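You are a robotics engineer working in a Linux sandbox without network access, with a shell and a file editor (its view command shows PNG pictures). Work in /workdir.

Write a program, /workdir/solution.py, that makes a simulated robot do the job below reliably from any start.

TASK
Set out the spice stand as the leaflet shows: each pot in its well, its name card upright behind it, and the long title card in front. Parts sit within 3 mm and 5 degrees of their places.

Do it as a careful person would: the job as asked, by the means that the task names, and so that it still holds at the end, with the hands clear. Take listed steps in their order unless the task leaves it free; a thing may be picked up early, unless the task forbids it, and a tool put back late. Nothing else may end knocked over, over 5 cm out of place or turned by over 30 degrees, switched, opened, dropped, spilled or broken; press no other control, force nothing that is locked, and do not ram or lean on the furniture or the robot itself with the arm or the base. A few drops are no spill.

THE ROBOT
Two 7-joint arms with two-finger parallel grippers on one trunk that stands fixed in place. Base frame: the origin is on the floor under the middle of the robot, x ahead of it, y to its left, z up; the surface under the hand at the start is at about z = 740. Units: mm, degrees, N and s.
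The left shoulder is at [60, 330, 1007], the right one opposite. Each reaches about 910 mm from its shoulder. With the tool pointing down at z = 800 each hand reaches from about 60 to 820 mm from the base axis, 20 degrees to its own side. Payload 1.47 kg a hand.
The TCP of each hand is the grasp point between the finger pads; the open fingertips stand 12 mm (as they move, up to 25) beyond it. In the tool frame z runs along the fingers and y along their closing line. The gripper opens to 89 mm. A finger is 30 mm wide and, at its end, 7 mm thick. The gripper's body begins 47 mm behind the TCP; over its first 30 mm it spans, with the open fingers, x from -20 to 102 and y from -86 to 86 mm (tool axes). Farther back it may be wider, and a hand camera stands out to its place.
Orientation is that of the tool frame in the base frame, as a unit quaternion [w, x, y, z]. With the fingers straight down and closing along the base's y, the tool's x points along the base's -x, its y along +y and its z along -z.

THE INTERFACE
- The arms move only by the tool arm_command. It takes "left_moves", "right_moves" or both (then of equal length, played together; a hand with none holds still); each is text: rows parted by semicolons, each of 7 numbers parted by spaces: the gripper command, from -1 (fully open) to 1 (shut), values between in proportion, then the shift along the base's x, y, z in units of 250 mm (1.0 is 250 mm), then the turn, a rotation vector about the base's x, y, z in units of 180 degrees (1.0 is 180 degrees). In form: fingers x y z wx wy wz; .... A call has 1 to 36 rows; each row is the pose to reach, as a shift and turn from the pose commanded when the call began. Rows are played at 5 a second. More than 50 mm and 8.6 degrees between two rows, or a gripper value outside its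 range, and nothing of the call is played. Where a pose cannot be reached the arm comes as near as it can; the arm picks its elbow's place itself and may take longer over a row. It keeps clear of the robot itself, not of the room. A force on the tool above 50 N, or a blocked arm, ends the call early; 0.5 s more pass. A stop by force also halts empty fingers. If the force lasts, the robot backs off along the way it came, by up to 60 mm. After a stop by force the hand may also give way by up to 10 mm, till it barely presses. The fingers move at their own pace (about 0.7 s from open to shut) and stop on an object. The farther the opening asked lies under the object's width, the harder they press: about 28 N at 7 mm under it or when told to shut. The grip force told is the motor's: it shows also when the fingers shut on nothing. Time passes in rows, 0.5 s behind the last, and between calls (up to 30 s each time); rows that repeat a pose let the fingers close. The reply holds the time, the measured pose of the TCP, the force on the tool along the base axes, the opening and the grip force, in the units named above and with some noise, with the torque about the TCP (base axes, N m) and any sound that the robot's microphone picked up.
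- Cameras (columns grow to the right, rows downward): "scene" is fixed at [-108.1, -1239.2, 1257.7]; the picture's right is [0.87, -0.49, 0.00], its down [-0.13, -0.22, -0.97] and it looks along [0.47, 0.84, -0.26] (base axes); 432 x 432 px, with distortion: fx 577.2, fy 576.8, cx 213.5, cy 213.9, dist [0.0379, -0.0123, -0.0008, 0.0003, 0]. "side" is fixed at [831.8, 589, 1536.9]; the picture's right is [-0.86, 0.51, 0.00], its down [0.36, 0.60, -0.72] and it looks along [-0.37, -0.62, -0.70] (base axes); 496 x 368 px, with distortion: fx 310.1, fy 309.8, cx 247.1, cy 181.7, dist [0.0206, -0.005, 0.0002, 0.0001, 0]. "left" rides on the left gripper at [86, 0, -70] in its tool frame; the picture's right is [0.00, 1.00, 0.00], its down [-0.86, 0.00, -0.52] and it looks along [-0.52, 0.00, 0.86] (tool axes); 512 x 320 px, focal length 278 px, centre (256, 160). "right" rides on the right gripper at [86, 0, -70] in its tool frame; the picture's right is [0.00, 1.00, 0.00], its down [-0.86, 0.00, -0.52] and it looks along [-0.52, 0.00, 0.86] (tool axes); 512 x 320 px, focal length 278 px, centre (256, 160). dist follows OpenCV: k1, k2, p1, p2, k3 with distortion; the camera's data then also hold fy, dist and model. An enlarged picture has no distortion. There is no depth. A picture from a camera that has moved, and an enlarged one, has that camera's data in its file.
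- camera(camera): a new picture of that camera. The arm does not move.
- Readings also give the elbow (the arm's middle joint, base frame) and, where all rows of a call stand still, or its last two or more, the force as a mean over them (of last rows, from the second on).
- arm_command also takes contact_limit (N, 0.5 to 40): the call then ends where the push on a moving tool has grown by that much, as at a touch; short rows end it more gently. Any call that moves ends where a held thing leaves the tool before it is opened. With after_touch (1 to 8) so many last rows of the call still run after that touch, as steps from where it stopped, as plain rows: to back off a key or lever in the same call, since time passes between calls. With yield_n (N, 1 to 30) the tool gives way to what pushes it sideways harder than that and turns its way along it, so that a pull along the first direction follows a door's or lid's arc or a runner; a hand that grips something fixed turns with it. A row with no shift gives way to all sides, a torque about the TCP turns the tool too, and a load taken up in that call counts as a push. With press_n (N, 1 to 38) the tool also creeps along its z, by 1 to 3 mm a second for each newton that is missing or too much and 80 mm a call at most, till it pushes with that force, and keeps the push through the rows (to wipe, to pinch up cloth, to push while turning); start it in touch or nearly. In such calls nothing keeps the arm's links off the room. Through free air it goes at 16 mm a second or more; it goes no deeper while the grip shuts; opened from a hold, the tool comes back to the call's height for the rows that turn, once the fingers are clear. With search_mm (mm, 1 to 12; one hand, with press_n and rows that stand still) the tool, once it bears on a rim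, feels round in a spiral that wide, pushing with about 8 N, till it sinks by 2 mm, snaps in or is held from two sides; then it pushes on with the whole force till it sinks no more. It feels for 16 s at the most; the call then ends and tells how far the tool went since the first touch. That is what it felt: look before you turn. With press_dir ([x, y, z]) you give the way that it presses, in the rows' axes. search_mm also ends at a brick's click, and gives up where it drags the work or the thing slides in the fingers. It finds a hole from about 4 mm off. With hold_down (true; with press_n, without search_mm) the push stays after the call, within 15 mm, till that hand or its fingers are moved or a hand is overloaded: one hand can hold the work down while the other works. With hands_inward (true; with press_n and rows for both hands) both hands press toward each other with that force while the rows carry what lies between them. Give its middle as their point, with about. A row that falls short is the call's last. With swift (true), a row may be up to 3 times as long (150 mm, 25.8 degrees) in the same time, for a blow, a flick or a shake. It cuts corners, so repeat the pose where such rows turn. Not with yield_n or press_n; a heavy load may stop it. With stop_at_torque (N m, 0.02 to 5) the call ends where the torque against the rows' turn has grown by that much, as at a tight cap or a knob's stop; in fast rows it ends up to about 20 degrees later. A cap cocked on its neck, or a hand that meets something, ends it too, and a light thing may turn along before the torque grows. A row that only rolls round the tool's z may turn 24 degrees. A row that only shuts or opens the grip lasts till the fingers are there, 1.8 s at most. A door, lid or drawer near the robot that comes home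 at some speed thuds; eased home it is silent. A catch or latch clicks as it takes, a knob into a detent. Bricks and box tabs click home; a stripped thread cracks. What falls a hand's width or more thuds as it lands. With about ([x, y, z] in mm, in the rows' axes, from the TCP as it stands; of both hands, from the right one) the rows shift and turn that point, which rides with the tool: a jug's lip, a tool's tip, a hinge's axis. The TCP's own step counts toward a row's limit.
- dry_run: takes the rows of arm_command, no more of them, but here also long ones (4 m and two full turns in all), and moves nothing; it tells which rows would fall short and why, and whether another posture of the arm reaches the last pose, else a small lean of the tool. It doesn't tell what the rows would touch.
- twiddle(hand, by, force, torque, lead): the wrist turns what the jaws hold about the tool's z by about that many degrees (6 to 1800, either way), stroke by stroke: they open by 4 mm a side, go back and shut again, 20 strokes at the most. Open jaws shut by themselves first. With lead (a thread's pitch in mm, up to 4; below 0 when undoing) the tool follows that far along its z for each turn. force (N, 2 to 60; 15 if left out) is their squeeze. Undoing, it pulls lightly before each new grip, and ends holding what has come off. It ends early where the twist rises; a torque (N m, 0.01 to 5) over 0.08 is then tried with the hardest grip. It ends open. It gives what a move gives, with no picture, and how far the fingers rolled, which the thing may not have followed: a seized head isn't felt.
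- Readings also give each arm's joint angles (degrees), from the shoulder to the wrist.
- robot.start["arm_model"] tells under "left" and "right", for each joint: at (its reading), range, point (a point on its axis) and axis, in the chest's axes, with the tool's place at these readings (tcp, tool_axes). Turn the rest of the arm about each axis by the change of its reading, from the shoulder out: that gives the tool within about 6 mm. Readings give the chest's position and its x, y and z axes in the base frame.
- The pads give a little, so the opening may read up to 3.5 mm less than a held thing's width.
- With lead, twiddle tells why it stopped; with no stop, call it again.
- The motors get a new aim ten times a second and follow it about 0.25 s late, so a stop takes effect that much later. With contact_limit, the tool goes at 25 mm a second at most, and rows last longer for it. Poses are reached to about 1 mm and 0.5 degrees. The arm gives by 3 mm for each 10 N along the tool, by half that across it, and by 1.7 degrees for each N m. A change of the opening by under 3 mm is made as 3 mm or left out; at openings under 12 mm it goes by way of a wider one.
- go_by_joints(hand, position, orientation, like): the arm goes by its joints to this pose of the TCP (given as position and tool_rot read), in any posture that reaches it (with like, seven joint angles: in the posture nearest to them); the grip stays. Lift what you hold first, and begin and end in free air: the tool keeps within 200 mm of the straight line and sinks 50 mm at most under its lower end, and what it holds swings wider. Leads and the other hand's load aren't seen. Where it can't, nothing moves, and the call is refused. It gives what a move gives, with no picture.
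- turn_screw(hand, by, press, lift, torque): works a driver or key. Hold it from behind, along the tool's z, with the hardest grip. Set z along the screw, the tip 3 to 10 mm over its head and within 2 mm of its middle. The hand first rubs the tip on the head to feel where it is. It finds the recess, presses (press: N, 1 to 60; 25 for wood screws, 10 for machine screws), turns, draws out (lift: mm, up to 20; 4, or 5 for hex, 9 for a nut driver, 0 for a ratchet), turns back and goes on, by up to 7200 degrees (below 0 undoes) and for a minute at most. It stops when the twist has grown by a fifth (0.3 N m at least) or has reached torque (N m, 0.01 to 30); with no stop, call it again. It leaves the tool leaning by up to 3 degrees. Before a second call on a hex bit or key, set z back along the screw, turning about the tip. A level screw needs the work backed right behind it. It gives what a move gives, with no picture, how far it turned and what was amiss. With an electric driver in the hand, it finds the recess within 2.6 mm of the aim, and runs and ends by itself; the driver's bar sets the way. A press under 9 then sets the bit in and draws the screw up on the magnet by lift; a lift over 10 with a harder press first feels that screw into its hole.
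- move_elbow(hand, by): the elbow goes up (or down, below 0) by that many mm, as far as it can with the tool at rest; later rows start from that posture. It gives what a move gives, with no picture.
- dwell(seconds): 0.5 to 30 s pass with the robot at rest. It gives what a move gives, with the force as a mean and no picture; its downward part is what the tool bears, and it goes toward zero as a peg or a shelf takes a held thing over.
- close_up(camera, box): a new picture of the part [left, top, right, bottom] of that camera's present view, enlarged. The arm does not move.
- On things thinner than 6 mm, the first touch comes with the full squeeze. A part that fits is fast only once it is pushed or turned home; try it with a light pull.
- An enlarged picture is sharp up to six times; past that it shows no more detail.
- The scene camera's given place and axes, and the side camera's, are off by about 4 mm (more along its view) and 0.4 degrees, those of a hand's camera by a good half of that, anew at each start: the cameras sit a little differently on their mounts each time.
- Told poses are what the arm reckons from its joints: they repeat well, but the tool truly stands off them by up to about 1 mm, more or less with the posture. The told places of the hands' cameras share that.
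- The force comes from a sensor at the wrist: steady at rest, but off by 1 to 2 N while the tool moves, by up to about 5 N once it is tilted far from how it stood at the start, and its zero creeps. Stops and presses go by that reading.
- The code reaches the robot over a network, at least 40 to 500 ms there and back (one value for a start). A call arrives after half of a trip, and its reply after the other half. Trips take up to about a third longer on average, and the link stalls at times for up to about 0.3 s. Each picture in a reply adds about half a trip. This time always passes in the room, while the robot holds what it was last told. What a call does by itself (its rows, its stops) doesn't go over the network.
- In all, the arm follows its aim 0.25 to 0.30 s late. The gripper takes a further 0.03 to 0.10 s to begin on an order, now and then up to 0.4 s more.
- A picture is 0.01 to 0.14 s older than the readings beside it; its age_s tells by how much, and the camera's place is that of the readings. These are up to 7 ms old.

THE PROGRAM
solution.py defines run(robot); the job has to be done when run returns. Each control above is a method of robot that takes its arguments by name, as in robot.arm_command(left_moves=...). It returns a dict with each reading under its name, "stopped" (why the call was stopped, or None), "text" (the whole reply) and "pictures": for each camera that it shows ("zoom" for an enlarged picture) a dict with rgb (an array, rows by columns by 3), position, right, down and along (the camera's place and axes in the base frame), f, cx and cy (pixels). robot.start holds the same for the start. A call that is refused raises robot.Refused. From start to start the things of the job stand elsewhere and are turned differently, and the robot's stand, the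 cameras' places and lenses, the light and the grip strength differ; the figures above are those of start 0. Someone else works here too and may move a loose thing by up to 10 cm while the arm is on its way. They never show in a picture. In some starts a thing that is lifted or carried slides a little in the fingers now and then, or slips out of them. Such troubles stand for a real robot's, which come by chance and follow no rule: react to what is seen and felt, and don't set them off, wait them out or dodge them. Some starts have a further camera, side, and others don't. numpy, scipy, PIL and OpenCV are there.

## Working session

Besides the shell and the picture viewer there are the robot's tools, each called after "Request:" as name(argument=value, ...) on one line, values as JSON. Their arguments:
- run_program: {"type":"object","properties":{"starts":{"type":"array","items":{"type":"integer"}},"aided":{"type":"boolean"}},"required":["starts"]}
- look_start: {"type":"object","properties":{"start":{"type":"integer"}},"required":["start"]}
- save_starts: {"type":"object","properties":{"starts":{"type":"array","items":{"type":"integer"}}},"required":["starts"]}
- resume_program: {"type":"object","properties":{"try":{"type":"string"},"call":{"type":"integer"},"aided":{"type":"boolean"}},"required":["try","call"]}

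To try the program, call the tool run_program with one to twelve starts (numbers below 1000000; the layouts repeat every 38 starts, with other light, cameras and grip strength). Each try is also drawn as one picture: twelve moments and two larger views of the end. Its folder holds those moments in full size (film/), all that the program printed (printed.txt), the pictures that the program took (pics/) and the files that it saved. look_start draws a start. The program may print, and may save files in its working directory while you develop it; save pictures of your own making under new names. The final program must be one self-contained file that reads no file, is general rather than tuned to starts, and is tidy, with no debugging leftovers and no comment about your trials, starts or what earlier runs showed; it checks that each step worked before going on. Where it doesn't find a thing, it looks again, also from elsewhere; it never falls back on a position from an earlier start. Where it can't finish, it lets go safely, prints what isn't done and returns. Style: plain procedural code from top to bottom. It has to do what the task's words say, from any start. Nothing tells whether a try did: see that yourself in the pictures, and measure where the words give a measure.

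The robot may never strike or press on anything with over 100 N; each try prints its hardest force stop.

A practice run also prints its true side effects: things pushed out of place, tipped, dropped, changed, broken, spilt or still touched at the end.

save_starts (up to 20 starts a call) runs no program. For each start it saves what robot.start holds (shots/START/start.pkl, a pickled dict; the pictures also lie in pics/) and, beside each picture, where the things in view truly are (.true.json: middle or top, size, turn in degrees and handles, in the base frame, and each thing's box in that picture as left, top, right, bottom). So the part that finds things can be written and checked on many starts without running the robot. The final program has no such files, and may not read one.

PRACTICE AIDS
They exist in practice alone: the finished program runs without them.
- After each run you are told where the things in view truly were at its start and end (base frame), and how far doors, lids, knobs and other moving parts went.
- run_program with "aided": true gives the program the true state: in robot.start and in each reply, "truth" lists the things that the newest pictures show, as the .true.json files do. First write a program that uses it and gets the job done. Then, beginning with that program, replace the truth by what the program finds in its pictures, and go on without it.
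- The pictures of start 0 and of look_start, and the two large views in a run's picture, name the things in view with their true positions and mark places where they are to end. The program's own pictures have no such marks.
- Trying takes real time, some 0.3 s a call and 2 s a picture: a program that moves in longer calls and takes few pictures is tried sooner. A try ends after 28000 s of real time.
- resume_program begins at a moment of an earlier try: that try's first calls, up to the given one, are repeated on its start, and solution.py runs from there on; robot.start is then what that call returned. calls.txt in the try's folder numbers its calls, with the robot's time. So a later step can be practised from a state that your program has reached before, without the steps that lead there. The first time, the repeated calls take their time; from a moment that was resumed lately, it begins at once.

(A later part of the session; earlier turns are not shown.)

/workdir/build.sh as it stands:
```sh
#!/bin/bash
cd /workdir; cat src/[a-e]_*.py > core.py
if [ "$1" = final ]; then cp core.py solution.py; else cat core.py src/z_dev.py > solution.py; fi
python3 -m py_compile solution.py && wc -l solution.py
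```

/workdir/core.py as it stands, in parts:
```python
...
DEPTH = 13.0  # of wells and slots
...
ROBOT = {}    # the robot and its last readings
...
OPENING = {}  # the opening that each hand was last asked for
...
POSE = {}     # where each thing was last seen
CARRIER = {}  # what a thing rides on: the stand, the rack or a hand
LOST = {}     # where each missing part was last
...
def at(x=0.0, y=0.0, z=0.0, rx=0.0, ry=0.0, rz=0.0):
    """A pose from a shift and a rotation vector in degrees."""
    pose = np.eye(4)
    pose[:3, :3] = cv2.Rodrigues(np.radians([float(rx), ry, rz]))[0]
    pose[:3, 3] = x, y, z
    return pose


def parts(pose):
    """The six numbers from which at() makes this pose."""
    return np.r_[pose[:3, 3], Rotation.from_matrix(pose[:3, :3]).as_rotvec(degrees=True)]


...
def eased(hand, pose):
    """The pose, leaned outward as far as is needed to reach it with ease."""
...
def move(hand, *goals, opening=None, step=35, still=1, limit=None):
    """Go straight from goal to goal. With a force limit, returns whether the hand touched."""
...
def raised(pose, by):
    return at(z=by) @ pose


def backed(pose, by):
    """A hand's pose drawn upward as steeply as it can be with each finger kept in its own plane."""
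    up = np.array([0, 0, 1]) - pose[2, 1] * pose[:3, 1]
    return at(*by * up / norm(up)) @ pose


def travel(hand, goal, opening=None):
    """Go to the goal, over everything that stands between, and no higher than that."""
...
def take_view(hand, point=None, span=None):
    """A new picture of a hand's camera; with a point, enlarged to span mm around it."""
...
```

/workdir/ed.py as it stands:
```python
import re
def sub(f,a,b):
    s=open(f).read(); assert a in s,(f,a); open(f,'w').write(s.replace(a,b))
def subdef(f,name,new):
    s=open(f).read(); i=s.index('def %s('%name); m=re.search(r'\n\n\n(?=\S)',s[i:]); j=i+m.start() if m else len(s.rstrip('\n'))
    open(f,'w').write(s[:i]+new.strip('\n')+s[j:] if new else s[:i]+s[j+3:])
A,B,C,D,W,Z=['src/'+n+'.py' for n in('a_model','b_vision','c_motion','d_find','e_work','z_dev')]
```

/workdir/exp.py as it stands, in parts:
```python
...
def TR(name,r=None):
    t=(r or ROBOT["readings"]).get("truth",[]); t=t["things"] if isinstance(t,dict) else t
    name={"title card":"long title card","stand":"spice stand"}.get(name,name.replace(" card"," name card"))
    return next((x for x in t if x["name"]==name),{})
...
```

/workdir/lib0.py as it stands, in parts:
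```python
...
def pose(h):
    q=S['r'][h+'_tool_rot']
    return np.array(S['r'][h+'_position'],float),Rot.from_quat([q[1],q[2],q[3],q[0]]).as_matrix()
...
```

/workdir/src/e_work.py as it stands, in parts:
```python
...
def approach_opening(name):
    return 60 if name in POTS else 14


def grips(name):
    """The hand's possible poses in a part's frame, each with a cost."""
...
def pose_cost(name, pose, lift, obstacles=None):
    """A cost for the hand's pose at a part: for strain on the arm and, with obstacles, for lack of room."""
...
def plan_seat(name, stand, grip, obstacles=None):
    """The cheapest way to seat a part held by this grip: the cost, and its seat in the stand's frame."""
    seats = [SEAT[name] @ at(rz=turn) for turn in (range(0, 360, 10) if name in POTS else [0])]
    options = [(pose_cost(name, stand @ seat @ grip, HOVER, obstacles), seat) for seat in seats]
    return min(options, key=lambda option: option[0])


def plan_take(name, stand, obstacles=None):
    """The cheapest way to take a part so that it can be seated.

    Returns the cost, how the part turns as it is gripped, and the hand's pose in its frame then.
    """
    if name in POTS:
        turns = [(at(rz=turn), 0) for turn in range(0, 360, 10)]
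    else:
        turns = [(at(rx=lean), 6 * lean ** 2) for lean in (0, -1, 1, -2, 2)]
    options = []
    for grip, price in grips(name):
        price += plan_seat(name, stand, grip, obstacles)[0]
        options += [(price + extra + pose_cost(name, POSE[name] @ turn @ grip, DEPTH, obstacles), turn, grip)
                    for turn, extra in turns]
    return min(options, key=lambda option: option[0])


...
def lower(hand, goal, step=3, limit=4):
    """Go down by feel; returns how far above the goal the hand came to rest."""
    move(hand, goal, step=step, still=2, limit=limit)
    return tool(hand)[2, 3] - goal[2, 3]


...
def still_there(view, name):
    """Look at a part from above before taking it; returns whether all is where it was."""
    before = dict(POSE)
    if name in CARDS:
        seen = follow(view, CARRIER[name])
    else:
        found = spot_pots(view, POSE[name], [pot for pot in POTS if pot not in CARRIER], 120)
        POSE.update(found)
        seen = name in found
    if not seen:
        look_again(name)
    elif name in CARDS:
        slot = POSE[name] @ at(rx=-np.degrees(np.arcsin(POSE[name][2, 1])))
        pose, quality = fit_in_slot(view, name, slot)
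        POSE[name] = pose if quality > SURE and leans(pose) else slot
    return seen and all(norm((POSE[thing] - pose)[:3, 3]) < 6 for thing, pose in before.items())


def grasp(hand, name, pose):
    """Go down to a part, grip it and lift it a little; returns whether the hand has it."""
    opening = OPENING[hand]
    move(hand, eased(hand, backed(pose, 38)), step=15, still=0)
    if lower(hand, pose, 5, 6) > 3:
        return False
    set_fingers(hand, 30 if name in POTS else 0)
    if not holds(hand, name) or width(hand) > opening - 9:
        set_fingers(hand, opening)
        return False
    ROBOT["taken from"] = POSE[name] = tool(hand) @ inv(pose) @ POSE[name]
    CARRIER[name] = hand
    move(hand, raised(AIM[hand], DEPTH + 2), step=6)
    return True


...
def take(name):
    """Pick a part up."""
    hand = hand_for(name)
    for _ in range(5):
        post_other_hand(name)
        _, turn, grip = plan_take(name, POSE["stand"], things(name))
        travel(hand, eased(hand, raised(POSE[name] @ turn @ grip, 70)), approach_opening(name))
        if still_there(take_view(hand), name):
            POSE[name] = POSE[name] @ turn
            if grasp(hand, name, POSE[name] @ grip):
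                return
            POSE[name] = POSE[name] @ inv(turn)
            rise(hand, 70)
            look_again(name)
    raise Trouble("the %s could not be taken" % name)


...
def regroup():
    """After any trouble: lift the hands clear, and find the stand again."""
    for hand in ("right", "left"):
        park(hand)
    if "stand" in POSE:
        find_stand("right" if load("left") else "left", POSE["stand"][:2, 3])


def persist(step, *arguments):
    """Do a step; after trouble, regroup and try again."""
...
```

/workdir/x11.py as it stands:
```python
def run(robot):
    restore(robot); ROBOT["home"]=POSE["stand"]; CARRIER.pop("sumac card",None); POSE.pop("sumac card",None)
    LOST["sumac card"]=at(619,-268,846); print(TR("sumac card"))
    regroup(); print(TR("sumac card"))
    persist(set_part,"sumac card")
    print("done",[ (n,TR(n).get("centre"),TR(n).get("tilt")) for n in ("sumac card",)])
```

```bash
cd /workdir && python3 - <<'E'
from ed import *
subdef(B,'leans','''
def stood_up(pose):
    """The pose that a part has once it leans neither forward nor back."""
    return pose @ at(rx=-np.degrees(np.arcsin(pose[2, 1])))


def leans(pose):
    return abs(pose[2, 1]) > np.sin(np.radians(2.2))
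''')
sub(W,'''    Returns the cost, how the part turns as it is gripped, and the hand's pose in its frame then.
''','''    Returns the cost, how the part turns from upright as it is gripped, and the hand's pose in its frame then.
''')
sub(W,'''    options = []
    for grip, price in grips(name):
        price += plan_seat(name, stand, grip, obstacles)[0]
        options += [(price + extra + pose_cost(name, POSE[name] @ turn @ grip, DEPTH, obstacles), turn, grip)
''','''    upright, options = stood_up(POSE[name]), []
    for grip, price in grips(name):
        price += plan_seat(name, stand, grip, obstacles)[0]
        options += [(price + extra + pose_cost(name, upright @ turn @ grip, DEPTH, obstacles), turn, grip)
''')
sub(W,'''        slot = POSE[name] @ at(rx=-np.degrees(np.arcsin(POSE[name][2, 1])))
''','''        slot = stood_up(POSE[name])
''')
sub(W,'''def grasp(hand, name, pose):
    """Go down to a part, grip it and lift it a little; returns whether the hand has it."""
    opening = OPENING[hand]
    move(hand, eased(hand, backed(pose, 38)), step=15, still=0)
    if lower(hand, pose, 5, 6) > 3:
        return False
''','''def grasp(hand, name, pose, aside=(0, 0, 0)):
    """Go down to a part, grip it and lift it a little; returns whether the hand has it.

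    The hand comes down aside of the pose where a card leans, and stands it up before gripping.
    """
    opening, entry = OPENING[hand], at(*aside) @ pose
    move(hand, eased(hand, backed(entry, 38)), step=15, still=0)
    if lower(hand, entry, 5, 6) > 3:
        return False
    if norm(aside) > 1:
        move(hand, pose, step=2, still=3, limit=6)
''')
sub(W,'''        travel(hand, eased(hand, raised(POSE[name] @ turn @ grip, 70)), approach_opening(name))
        if still_there(take_view(hand), name):
            POSE[name] = POSE[name] @ turn
            if grasp(hand, name, POSE[name] @ grip):
                return
            POSE[name] = POSE[name] @ inv(turn)
''','''        travel(hand, eased(hand, raised(stood_up(POSE[name]) @ turn @ grip, 70)), approach_opening(name))
        if still_there(take_view(hand), name):
            seen, POSE[name] = POSE[name], stood_up(POSE[name]) @ turn
            if grasp(hand, name, POSE[name] @ grip, ((seen - stood_up(seen)) @ grip)[:3, 3]):
                return
            POSE[name] = seen
''')
E
./build.sh; grep -n "leans\|stood_up" src/*.py | cut -c1-150; for r in 046_start23 047_start23 049_start103; do echo $r; head -3 runs/$r/calls.txt; cat runs/$r/printed.txt | head -12 | cut -c1-200; ls runs/$r | tr '\n' ' ' | cut -c1-300; echo; done
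```

```text
1571 solution.py
src/b_vision.py:175:def stood_up(pose):
src/b_vision.py:176:    """The pose that a part has once it leans neither forward nor back."""
src/b_vision.py:180:def leans(pose):
src/e_work.py:67:    upright, options = stood_up(POSE[name]), []
src/e_work.py:259:        slot = stood_up(POSE[name])
src/e_work.py:261:        POSE[name] = pose if quality > SURE and leans(pose) else slot
src/e_work.py:268:    The hand comes down aside of the pose where a card leans, and stands it up before gripping.
src/e_work.py:325:        travel(hand, eased(hand, raised(stood_up(POSE[name]) @ turn @ grip, 70)), approach_opening(name))
src/e_work.py:327:            seen, POSE[name] = POSE[name], stood_up(POSE[name]) @ turn
src/e_work.py:328:            if grasp(hand, name, POSE[name] @ grip, ((seen - stood_up(seen)) @ grip)[:3, 3]):
src/e_work.py:419:    return "leaning" if name in CARDS and leans(pose) else "right"
src/e_work.py:423:    """Reach over the top of a card that leans in its slot, and stand it up."""
046_start23
1 6.0 s go_by_joints
2 12.0 s go_by_joints
3 15.8 s arm_command
Trouble: the salt pot could not be seated as it lay in the fingers.
done [('salt pot', [624.0, 73.0, 802.0], 0)]

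calls.txt film film.png log.txt pics printed.txt solution.py v001.pkl v002.pkl v003.pkl v004.pkl v005.pkl v006.pkl v007.pkl v008.pkl 

047_start23
1 6.0 s go_by_joints
2 12.0 s go_by_joints
3 15.8 s arm_command
Trouble: the right arm was stopped: it fell short.
done [('salt pot', [625.0, 74.0, 802.0], 0), ('pepper pot', [627.0, -2.0, 802.0], 0), ('sumac pot', [629.0, -75.0, 802.0], 0), ('salt card', [663.0, 74.0, 816.0], 0), ('pepper card', [666.0, 0.0, 816.

calls.txt film film.png log.txt pics printed.txt solution.py v001.pkl v002.pkl v003.pkl v004.pkl v005.pkl v006.pkl v007.pkl v008.pkl v009.pkl v010.pkl v011.pkl v012.pkl v013.pkl v014.pkl v015.pkl v016.pkl v017.pkl v018.pkl v019.pkl v020.pkl v021.pkl v022.pkl v023.pkl v024.pkl v025.pkl v026.pkl v027.

049_start103
1 2.8 s go_by_joints
2 5.7 s go_by_joints
3 9.5 s arm_command
{'name': 'sumac name card', 'centre': [620.0, -266.0, 791.0], 'size': [50.0, 2.0, 66.0], 'yaw': -85.0, 'tilt': 17, 'foot_top_z': [752.0, 830.0]}
{'name': 'sumac name card', 'centre': [620.0, -266.0, 791.0], 'size': [50.0, 2.0, 66.0], 'yaw': -85.0, 'tilt': 17, 'foot_top_z': [752.0, 830.0]}
done [('sumac card', [701.0, -72.0, 816.0], 0)]

calls.txt film film.png log.txt pics printed.txt solution.py v001.pkl v002.pkl v003.pkl v004.pkl v005.pkl v006.pkl v007.pkl 
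```

```bash
cd /workdir && python3 - <<'E'
from ed import *
subdef(B,'stood_up','''
def stood_up(pose):
    """The pose that a part has once it leans neither forward nor back."""
    level = np.cross((0, 1, 0), pose[2, :3])
    return pose @ at(0, 0, 0, *-np.degrees(np.arcsin(pose[2, 1])) * level / norm(level))
''')
E
./build.sh; python3 - <<'E'
from core import *
np.set_printoptions(precision=3,suppress=True)
P=at(700,0,752,rz=-80)@at(rx=6)@at(ry=17)
print(parts(inv(at(700,0,752,rz=-80))@stood_up(P)), parts(stood_up(at(1,2,3,rz=40))))
E
```

```text
1572 solution.py
[ 0.  0.  0.  0. 17. -0.] [ 1.  2.  3.  0.  0. 40.]
```

Request:
run_program(starts=[210,103])

```text
start 210: the program ran to its end; ended at 407 s after 181 calls; force stops 0; side effects: none; picture: runs/051_start210/film.png
truly, at the start (base frame, mm): spice stand middle [686.0, 74.0, 768.0], turned 87.0 degrees; paprika pot middle [666.0, 278.0, 771.0], turned -84.0 degrees; paprika name card middle [766.0, -290.0, 785.0], turned -83.0 degrees; turmeric pot middle [577.0, 351.0, 771.0], turned -84.0 degrees; turmeric name card middle [748.0, -147.0, 785.0], turned -83.0 degrees; oregano pot middle [745.0, 287.0, 771.0], turned -84.0 degrees; oregano name card middle [668.0, -157.0, 785.0], turned -83.0 degrees; salt pot middle [664.0, 347.0, 771.0], turned -151.0 degrees; salt name card middle [686.0, -300.0, 785.0], turned -83.0 degrees; pepper pot middle [586.0, 269.0, 771.0], turned -84.0 degrees; pepper name card middle [757.0, -218.0, 785.0], turned -83.0 degrees; sumac pot middle [736.0, 368.0, 771.0], turned -84.0 degrees; sumac name card middle [677.0, -229.0, 785.0], turned -83.0 degrees; long title card middle [598.0, -239.0, 771.0], turned -83.0 degrees; blue lead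 middle [606.0, -610.0, 743.0]; grey pot board middle [661.0, 319.0, 746.0], turned -84.0 degrees
truly, at the end (base frame, mm): spice stand middle [569.0, 78.0, 768.0], turned 86.0 degrees; paprika pot middle [666.0, 278.0, 771.0], turned -84.0 degrees; paprika name card middle [766.0, -290.0, 785.0], turned -83.0 degrees; turmeric pot middle [577.0, 351.0, 771.0], turned -84.0 degrees; turmeric name card middle [748.0, -147.0, 785.0], turned -83.0 degrees; oregano pot middle [745.0, 287.0, 771.0], turned -84.0 degrees; oregano name card middle [668.0, -157.0, 785.0], turned -83.0 degrees; salt pot middle [522.0, 7.0, 802.0], turned 175.0 degrees; salt name card middle [483.0, 9.0, 816.0], turned 87.0 degrees; pepper pot middle [526.0, 81.0, 802.0], turned -107.0 degrees; pepper name card middle [567.0, -112.0, 753.0], turned 111.0 degrees; sumac pot middle [531.0, 154.0, 802.0], turned -107.0 degrees; sumac name card middle [677.0, -229.0, 785.0], turned -83.0 degrees; long title card middle [598.0, -239.0, 771.0], turned -83.0 degrees; red lead middle [606.0, -460.0, 743.0]; blue lead middle [606.0, -610.0, 743.0]
real 255 s [] straighten 0 ['Trouble: the pepper card slipped out of the fingers.', 'Trouble: the pepper card does not stand in a slot.', 'Trouble: the pepper card does not stand in a slot.', 'Trouble: the pepper card does not stand in a slot.', 'Trouble: the pepper card does not stand in a slot.', 'Not finished: the trouble does not go away.', 'Not in place: pepper card, sumac card, paprika pot, turmeric pot, oregano pot, paprika car']

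start 103: the program ran to its end; ended at 535 s after 281 calls; force stops 0; side effects: none; picture: runs/051_start103/film.png
truly, at the start (base frame, mm): spice stand middle [631.0, 12.0, 768.0], turned -97.0 degrees; paprika pot middle [607.0, 207.0, 771.0], turned -91.0 degrees; paprika name card middle [705.0, -334.0, 785.0], turned -86.0 degrees; turmeric pot middle [536.0, 285.0, 771.0], turned 83.0 degrees; turmeric name card middle [694.0, -190.0, 785.0], turned -86.0 degrees; oregano pot middle [688.0, 218.0, 771.0], turned -179.0 degrees; oregano name card middle [615.0, -196.0, 785.0], turned -86.0 degrees; salt pot middle [609.0, 289.0, 771.0], turned -91.0 degrees; salt name card middle [625.0, -340.0, 785.0], turned -86.0 degrees; pepper pot middle [527.0, 209.0, 771.0], turned -91.0 degrees; pepper name card middle [700.0, -262.0, 785.0], turned -86.0 degrees; sumac pot middle [689.0, 287.0, 771.0], turned -91.0 degrees; sumac name card middle [620.0, -268.0, 785.0], turned -86.0 degrees; long title card middle [540.0, -273.0, 771.0], turned -86.0 degrees; grey pot board middle [608.0, 248.0, 746.0], turned -91.0 degrees; grey card board middle [620.0, -268.0, 752.0], turned -86.0 degrees
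truly, at the end (base frame, mm): spice stand middle [631.0, 12.0, 768.0], turned -97.0 degrees; paprika pot middle [598.0, 91.0, 776.0], turned -109.0 degrees; paprika name card middle [637.0, 86.0, 790.0], turned -98.0 degrees; turmeric pot middle [588.0, 18.0, 776.0], turned 67.0 degrees; turmeric name card middle [626.0, 13.0, 790.0], turned -97.0 degrees; oregano pot middle [578.0, -56.0, 776.0], turned 153.0 degrees; oregano name card middle [617.0, -61.0, 790.0], turned -98.0 degrees; salt pot middle [682.0, 80.0, 802.0], turned -109.0 degrees; salt name card middle [720.0, 76.0, 816.0], turned -97.0 degrees; pepper pot middle [672.0, 6.0, 802.0], turned -99.0 degrees; pepper name card middle [711.0, 2.0, 816.0], turned -98.0 degrees; sumac pot middle [662.0, -66.0, 802.0], turned -151.0 degrees; sumac name card middle [701.0, -72.0, 816.0], turned -97.0 degrees; long title card middle [544.0, 24.0, 765.0], turned -98.0 degrees; red lead middle [556.0, -510.0, 743.0]; red plug middle [665.0, -473.0, 747.0], turned -90.0 degrees
real 319 s [" ['salt card']"] straighten 0 ['The spice stand is set out.']
```

```bash
cd /workdir && grep -n -A22 "PART pepper card" runs/051_start210/log.txt | cut -c1-200 | head -40; grep -n "PULL" runs/051_start210/log.txt
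```

```text
148: 221.5 PART pepper card
149- 223.6   mv l [341.  92. 984.] e [ 0.4 -0.2  0.6] 0.3 sl 401 roll 44 w 88.5 F [-0. -0.  0.] j [ 24 -42  26]  
150- 227.2   mv r [ 755. -219.  887.] e [ 0.  -0.2  0. ] 0.3 sl 17 roll 269 w 12.9 F [-0.  0. -0.] j [ 1 55 15]  
151- 227.2   fit v26 rack [ 677.3 -228.7  740.     0.     0.   -82.4] q 0.90
152- 227.2   fit v26 pepper card [ 756.1 -217.9  752.    -0.3    0.1  -82.4] q 0.73
153- 228.9   mv r [ 755. -220.  855.] e [-0.2 -0.1 -0.1] 0.2 sl 19 roll 269 w 12.9 F [0. 0. 0.] j [ 1 57 15]  
154- 231.6   mv r [ 755. -220.  817.] e [-0.2 -0.3  0.1] 0.2 sl 23 roll 269 w 12.9 F [ 0.  0. -0.] j [ 0 59 14]  
155- 231.6   lower short -0.1
156- 233.1   mv r [ 756. -220.  817.] e [0. 0. 0.] 0.0 sl 22 roll 269 w 2.3 F [ 1.  0. -0.] j [ 0 59 14]  
157- 234.6   mv r [ 756. -219.  832.] e [-0.   0.2  0.4] 0.1 sl 21 roll 269 w 2.3 F [ 0.  0. -0.] j [ 0 58 14]  
158- 236.7   mv r [ 755. -219.  914.] e [ 0.2 -0.4  1.7] 0.4 sl 14 roll 269 w 2.3 F [ 0.  0. -0.] j [ 1 54 15]  
159-Trouble: the pepper card slipped out of the fingers.
160- 239.9 REGROUP stopped in row 13 (right hand): the held thing left the tool; the commanded pose is now the measured one lost {'pepper card': array([625., -75., 852.])}  right joints allow a turn a
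161- 241.0   mv r [628. -75. 955.] e [-0.1  0.2 -0. ] 0.0 sl 75 roll 162 w 0.0 F [ 0.  0. -1.] j [23 30  2]  
162- 244.6   park right [ 560. -480. 1020.] [ -17.    8.    1.   98.   -0.   74. -122.] 
163- 247.5   park left [ 561.  479. 1020.] [ -16.    8.   -1.   98.    0.   73. -122.] 
164- 247.5   park right [ 560. -480. 1020.] [ -17.    9.    1.   98.   -0.   74. -122.] 
165- 251.9   mv l [ 449.   80. 1025.] e [-0.3  0.4  0. ] 0.2 sl 224 roll 32 w 88.5 F [-0. -0.  0.] j [  7 -12  27]  
166- 251.9   fit v27 stand [567.4  79.2 740.    0.    0.   86.3] q 0.87
167- 251.9 PULL [0. 0. 0.]
168: 251.9 PART pepper card
169- 257.7   park left [ 559.  483. 1020.] [ -17.    9.    0.   98.    0.   74. -122.] 
170- 260.9   mv r [ 562. -198. 1025.] e [ 0.5 -0.  -0.3] 0.2 sl 178 roll 329 w 88.9 F [ 0.  0. -0.] j [ 0  0 17]  
171- 260.9   fit v28 rack [ 676.9 -227.8  740.     0.     0.   -82.3] q 0.86
172- 265.1   park right [ 561. -478. 1020.] [ -16.    9.   -0.   97.    0.   74. -122.] 
173- 270.2   mv l [ 636. -217.  912.] e [-0.1  0.2 -0.4] 0.2 sl 34 roll 83 w 88.5 F [-0. -0.  0.] j [42 55 14]  
174- 270.2   fit v29 rack [ 676.6 -227.7  740.     0.     0.   -82.7] q 0.92
175- 270.2   fit v29 pepper card [ 756.2 -195.5  766.7   -5.6   14.6  -82.8] q 0.42
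176- 270.2   park right [ 561. -479. 1020.] [ -16.    9.   -0.   97.    0.   74. -122.] 
177- 273.6   mv l [ 663. -182.  928.] e [ 0.1  0.4 -0. ] 0.3 sl 41 roll 27 w 88.5 F [ 0. -0.  0.] j [26 53 30]  
178- 273.6   fit v30 rack [ 677.  -228.   740.     0.     0.   -82.7] q 0.92
179- 273.6   fit v30 pepper card [ 753.1 -196.   756.4    3.1   -6.2  -83. ] q 0.25
180- 273.6   park right [ 561. -479. 1020.] [ -16.    9.   -0.   98.    0.   74. -122.] 
181- 277.6   mv l [403.  68. 969.] e [ 0.2  0.4 -0.1] 0.0 sl 312 roll 53 w 88.5 F [0. 0. 0.] j [ 14 -20  31]  
182- 277.6   fit v31 stand [567.6  79.3 740.    0.    0.   86.3] q 0.84
183- 277.6   fit v31 pepper card [485.2  60.6 794.5   0.2  -1.1  86.3] q 0.33
184- 280.8   park left [ 560.  479. 1020.] [ -21.    9.    5.   98.   -1.   74. -121.] 
185- 286.3   mv r [412. 125. 969.] e [-0.1 -0.1  0. ] 0.2 sl 123 roll 276 w 88.9 F [-0.  0. -0.] j [28 26 43]  
186- 286.3   fit v32 stand [568.3  79.2 740.    0.    0.   86.7] q 0.83
187- 286.3   fit v32 pepper card [485.7  94.9 803.6  -2.7  -7.2  86.7] q 0.33
28:  61.1 PULL [-119.85    5.91    0.  ]
167: 251.9 PULL [0. 0. 0.]
195: 293.4 PULL [0. 0. 0.]
223: 332.1 PULL [0. 0. 0.]
251: 372.1 PULL [0. 0. 0.]
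```

View /workdir/runs/051_start210/film.png

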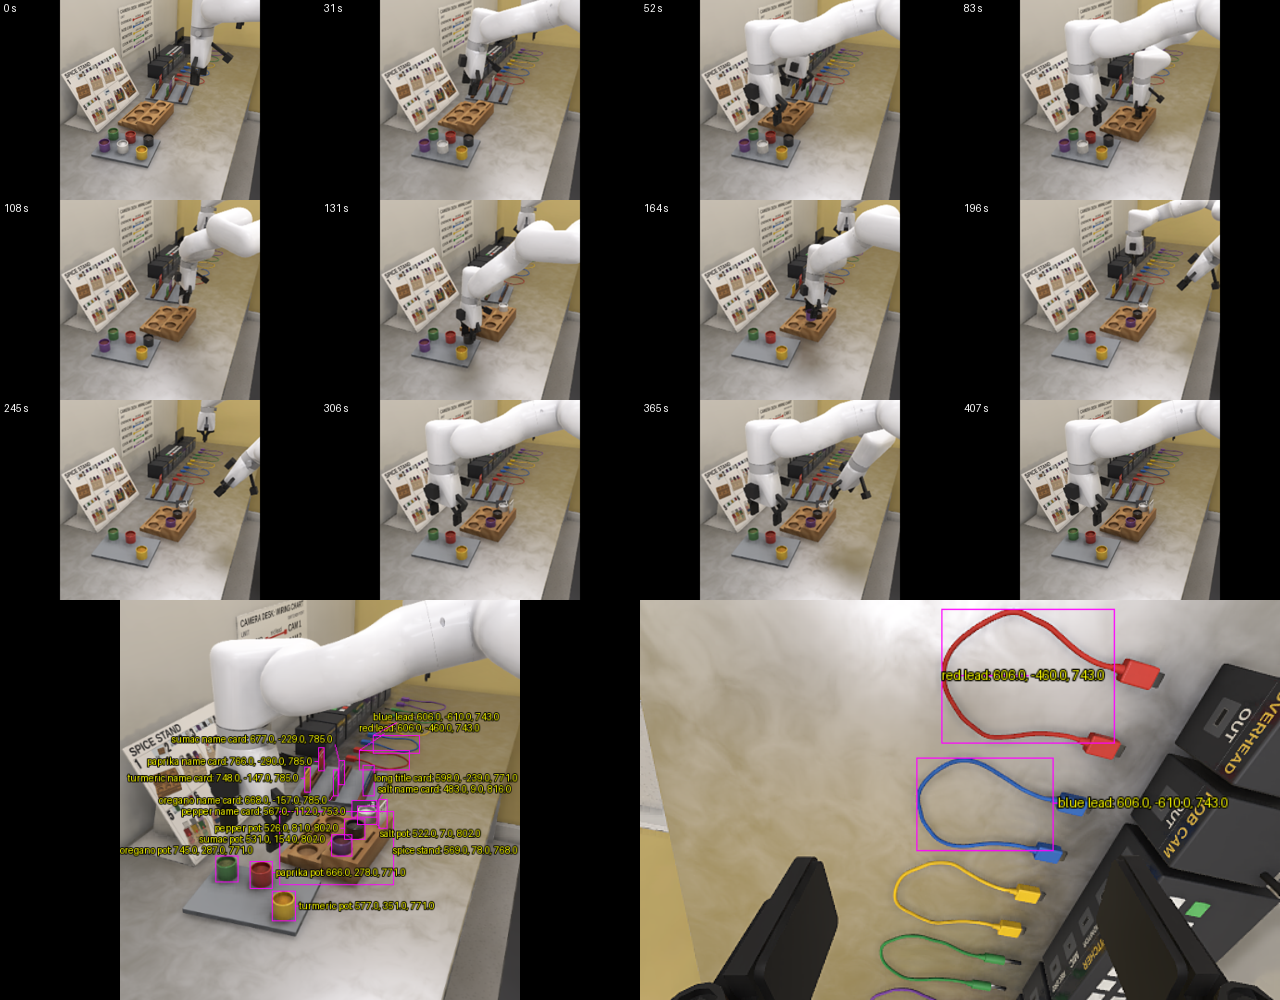

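```bash
cd /workdir && cat > x12.py <<'E'
def run(robot):
    restore(robot); ROBOT["home"]=at(685,74,740,rz=87); CARRIER.pop("pepper card",None)
    LOST["pepper card"]=POSE.pop("pepper card"); print(TR("pepper card"))
    regroup(); print(TR("pepper card"))
    persist(set_part,"pepper card")
    print("done",[ (n,TR(n).get("centre"),TR(n).get("tilt")) for n in ("pepper card",)])
E
python3 exp.py 051_start210 26 x12.py dev
```

```text
(no output)
```

Request:
resume_program(try="050_start210", call=113, aided=true)

```text
start 210: the program ran to its end; ended at 316 s after 31 calls; force stops 0; side effects: none; picture: runs/052_start210/film.png
truly, at the start (base frame, mm): spice stand middle [686.0, 74.0, 768.0], turned 87.0 degrees; paprika pot middle [666.0, 278.0, 771.0], turned -84.0 degrees; paprika name card middle [766.0, -290.0, 785.0], turned -83.0 degrees; turmeric pot middle [577.0, 351.0, 771.0], turned -84.0 degrees; turmeric name card middle [748.0, -147.0, 785.0], turned -83.0 degrees; oregano pot middle [745.0, 287.0, 771.0], turned -84.0 degrees; oregano name card middle [668.0, -157.0, 785.0], turned -83.0 degrees; salt pot middle [664.0, 347.0, 771.0], turned -151.0 degrees; salt name card middle [686.0, -300.0, 785.0], turned -83.0 degrees; pepper pot middle [586.0, 269.0, 771.0], turned -84.0 degrees; pepper name card middle [757.0, -218.0, 785.0], turned -83.0 degrees; sumac pot middle [736.0, 368.0, 771.0], turned -84.0 degrees; sumac name card middle [677.0, -229.0, 785.0], turned -83.0 degrees; long title card middle [598.0, -239.0, 771.0], turned -83.0 degrees; blue lead middle [606.0, -610.0, 743.0]; grey pot board middle [661.0, 319.0, 746.0], turned -84.0 degrees
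truly, at the end (base frame, mm): spice stand middle [569.0, 79.0, 768.0], turned 87.0 degrees; paprika pot middle [666.0, 278.0, 771.0], turned -84.0 degrees; paprika name card middle [765.0, -290.0, 785.0], turned -83.0 degrees; turmeric pot middle [577.0, 351.0, 771.0], turned -84.0 degrees; turmeric name card middle [747.0, -147.0, 785.0], turned -83.0 degrees; oregano pot middle [745.0, 287.0, 771.0], turned -84.0 degrees; oregano name card middle [667.0, -157.0, 785.0], turned -83.0 degrees; salt pot middle [523.0, 7.0, 802.0], turned 176.0 degrees; salt name card middle [484.0, 9.0, 816.0], turned 87.0 degrees; pepper pot middle [527.0, 81.0, 802.0], turned -107.0 degrees; pepper name card middle [488.0, 84.0, 816.0], turned 87.0 degrees; sumac pot middle [531.0, 155.0, 802.0], turned -107.0 degrees; sumac name card middle [677.0, -229.0, 785.0], turned -83.0 degrees; long title card middle [597.0, -239.0, 771.0], turned -83.0 degrees; grey pot board middle [661.0, 319.0, 746.0], turned -84.0 degrees; grey card board middle [676.0, -229.0, 752.0], turned -83.0 degrees
{'name': 'pepper name card', 'centre': [759.0, -218.0, 785.0], 'size': [50.0, 2.0, 66.0], 'yaw': -83.0, 'tilt': 4, 'foot_top_z': [752.0, 818.0]}
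{'name': 'pepper name card', 'centre': [759.0, -218.0, 785.0], 'size': [50.0, 2.0, 66.0], 'yaw': -83.0, 'tilt': 4, 'foot_top_z': [752.0, 818.0]}
done [('pepper card', [488.0, 84.0, 816.0], 0)]
```

```bash
cd /workdir && grep -n -B8 -A3 "slipped" runs/048_start103/log.txt | cut -c1-170 | head -30; cat runs/049_start103/calls.txt | head -3; head -c 600 runs/049_start103/log.txt; awk '$2>235 && $2<300' runs/048_start103/calls.txt | tr '\n' ';' | cut -c1-1200
```

```text
169- 253.0   mv r [ 619. -268.  887.] e [-0.  -0.3  0.4] 0.2 sl 145 roll 269 w 12.8 F [-0.  0.  0.] j [ 4 22  1]  
170- 253.0   fit v29 rack [ 619.5 -267.6  740.     0.     0.   -85.9] q 0.84
171- 253.0   fit v29 sumac card [ 619.4 -267.   752.1   -0.2   -0.1  -85.9] q 0.93
172- 254.7   mv r [ 619. -269.  855.] e [ 0.1 -0.6 -0.2] 0.2 sl 153 roll 269 w 12.8 F [-0.  1.  0.] j [ 4 24  1]  
173- 257.4   mv r [ 619. -269.  816.] e [-0.1 -0.4  0.4] 0.2 sl 158 roll 269 w 12.8 F [0. 1. 0.] j [ 4 28  1]  
174- 257.4   lower short -0.5
175- 258.9   mv r [ 619. -269.  817.] e [0. 0. 0.] 0.0 sl 158 roll 269 w 2.4 F [0. 0. 0.] j [ 4 28  1]  
176- 260.4   mv r [ 619. -269.  832.] e [ 0.1 -0.2 -0.2] 0.2 sl 156 roll 269 w 2.4 F [ 0.  0. -0.] j [ 3 27  1]  
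177:Trouble: the sumac card slipped out of the fingers.
178- 262.5 REGROUP stopped in row 4 (right hand): the held thing left the tool; the commanded pose is now the measured one lost {'sumac card': array([ 619., -268.,  846.]
179- 263.8   mv r [ 620. -269.  955.] e [0.3 0.4 0. ] 0.2 sl 124 roll 268 w 0.0 F [ 0.  1. -0.] j [ 3 18  2]  
180- 265.3   park right [ 560. -481. 1020.] [ -18.    9.    1.   98.    0.   74. -122.] 
1 2.8 s go_by_joints
2 5.7 s go_by_joints
3 9.5 s arm_command
{'name': 'sumac name card', 'centre': [620.0, -266.0, 791.0], 'size': [50.0, 2.0, 66.0], 'yaw': -85.0, 'tilt': 17, 'foot_top_z': [752.0, 830.0]}
 263.8 REGROUP None lost {'sumac card': array([ 619., -268.,  846.])}  right joints allow a turn about the tool's z of: [300.0, -90.0] 
 266.1   park right [ 561. -480. 1020.] [ -17.    9.    1.   97.   -0.   74. -122.] 
 267.9   park left [ 560.  481. 1020.] [ -17.    8.    0.   98.   -0.   74. -121.] 
 267.9   park right [ 561. -479. 1019.] [ -17.    9.    1.   98.   -0.   74. -122.] 
 271.8   mv l [ 511.   13. 1025.] e [-0.1 -0.4 -0.3] 0.2 sl 147 r116 236.1 s arm_command;117 238.1 s arm_command;118 238.2 s camera;119 245.4 s arm_command;120 249.5 s arm_command;121 253.0 s arm_command;122 253.1 s camera;123 254.7 s arm_command;124 257.4 s arm_command;125 258.9 s arm_command;126 260.4 s arm_command;127 262.5 s arm_command;128 263.8 s arm_command;129 265.3 s go_by_joints;130 267.1 s go_by_joints;131 270.9 s arm_command;132 271.1 s camera;133 278.4 s arm_command;134 278.6 s camera;135 280.5 s go_by_joints;136 283.7 s arm_command;137 284.0 s camera;138 288.3 s arm_command;139 288.5 s camera;140 293.3 s arm_command;141 293.5 s camera;142 298.2 s arm_command;143 298.5 s camera;
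```

```bash
cd /workdir && python3 exp.py 048_start103 29 x11.py dev
```

```text
(no output)
```

Request:
resume_program(try="048_start103", call=128, aided=true)

```text
start 103: the program ran to its end; ended at 324 s after 30 calls; force stops 0; side effects: none; picture: runs/053_start103/film.png
truly, at the start (base frame, mm): spice stand middle [631.0, 12.0, 768.0], turned -97.0 degrees; paprika pot middle [607.0, 207.0, 771.0], turned -91.0 degrees; paprika name card middle [705.0, -334.0, 785.0], turned -86.0 degrees; turmeric pot middle [536.0, 285.0, 771.0], turned 83.0 degrees; turmeric name card middle [694.0, -190.0, 785.0], turned -86.0 degrees; oregano pot middle [688.0, 218.0, 771.0], turned -179.0 degrees; oregano name card middle [615.0, -196.0, 785.0], turned -86.0 degrees; salt pot middle [609.0, 289.0, 771.0], turned -91.0 degrees; salt name card middle [625.0, -340.0, 785.0], turned -86.0 degrees; pepper pot middle [527.0, 209.0, 771.0], turned -91.0 degrees; pepper name card middle [700.0, -262.0, 785.0], turned -86.0 degrees; sumac pot middle [689.0, 287.0, 771.0], turned -91.0 degrees; sumac name card middle [620.0, -268.0, 785.0], turned -86.0 degrees; long title card middle [540.0, -273.0, 771.0], turned -86.0 degrees; grey pot board middle [608.0, 248.0, 746.0], turned -91.0 degrees; grey card board middle [620.0, -268.0, 752.0], turned -86.0 degrees
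truly, at the end (base frame, mm): spice stand middle [631.0, 12.0, 768.0], turned -97.0 degrees; paprika pot middle [607.0, 207.0, 771.0], turned -91.0 degrees; paprika name card middle [705.0, -334.0, 785.0], turned -86.0 degrees; turmeric pot middle [536.0, 285.0, 771.0], turned 83.0 degrees; turmeric name card middle [694.0, -190.0, 785.0], turned -86.0 degrees; oregano pot middle [688.0, 218.0, 771.0], turned -179.0 degrees; oregano name card middle [615.0, -196.0, 785.0], turned -86.0 degrees; salt pot middle [682.0, 80.0, 802.0], turned -110.0 degrees; salt name card middle [720.0, 75.0, 816.0], turned -97.0 degrees; pepper pot middle [671.0, 7.0, 802.0], turned -98.0 degrees; pepper name card middle [711.0, 2.0, 816.0], turned -98.0 degrees; sumac pot middle [662.0, -66.0, 802.0], turned -149.0 degrees; sumac name card middle [701.0, -72.0, 816.0], turned -97.0 degrees; long title card middle [540.0, -273.0, 771.0], turned -86.0 degrees; spice stand leaflet middle [871.0, 10.0, 873.0], turned -88.0 degrees; grey card board middle [620.0, -268.0, 752.0], turned -86.0 degrees
{'name': 'sumac name card', 'centre': [620.0, -266.0, 791.0], 'size': [50.0, 2.0, 66.0], 'yaw': -85.0, 'tilt': 17, 'foot_top_z': [752.0, 830.0]}
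{'name': 'sumac name card', 'centre': [620.0, -266.0, 791.0], 'size': [50.0, 2.0, 66.0], 'yaw': -85.0, 'tilt': 17, 'foot_top_z': [752.0, 830.0]}
done [('sumac card', [701.0, -72.0, 816.0], 0)]
```

```bash
cd /workdir && ./build.sh && rm -rf src_v4 && cp -r src src_v4
```

```text
1572 solution.py
```

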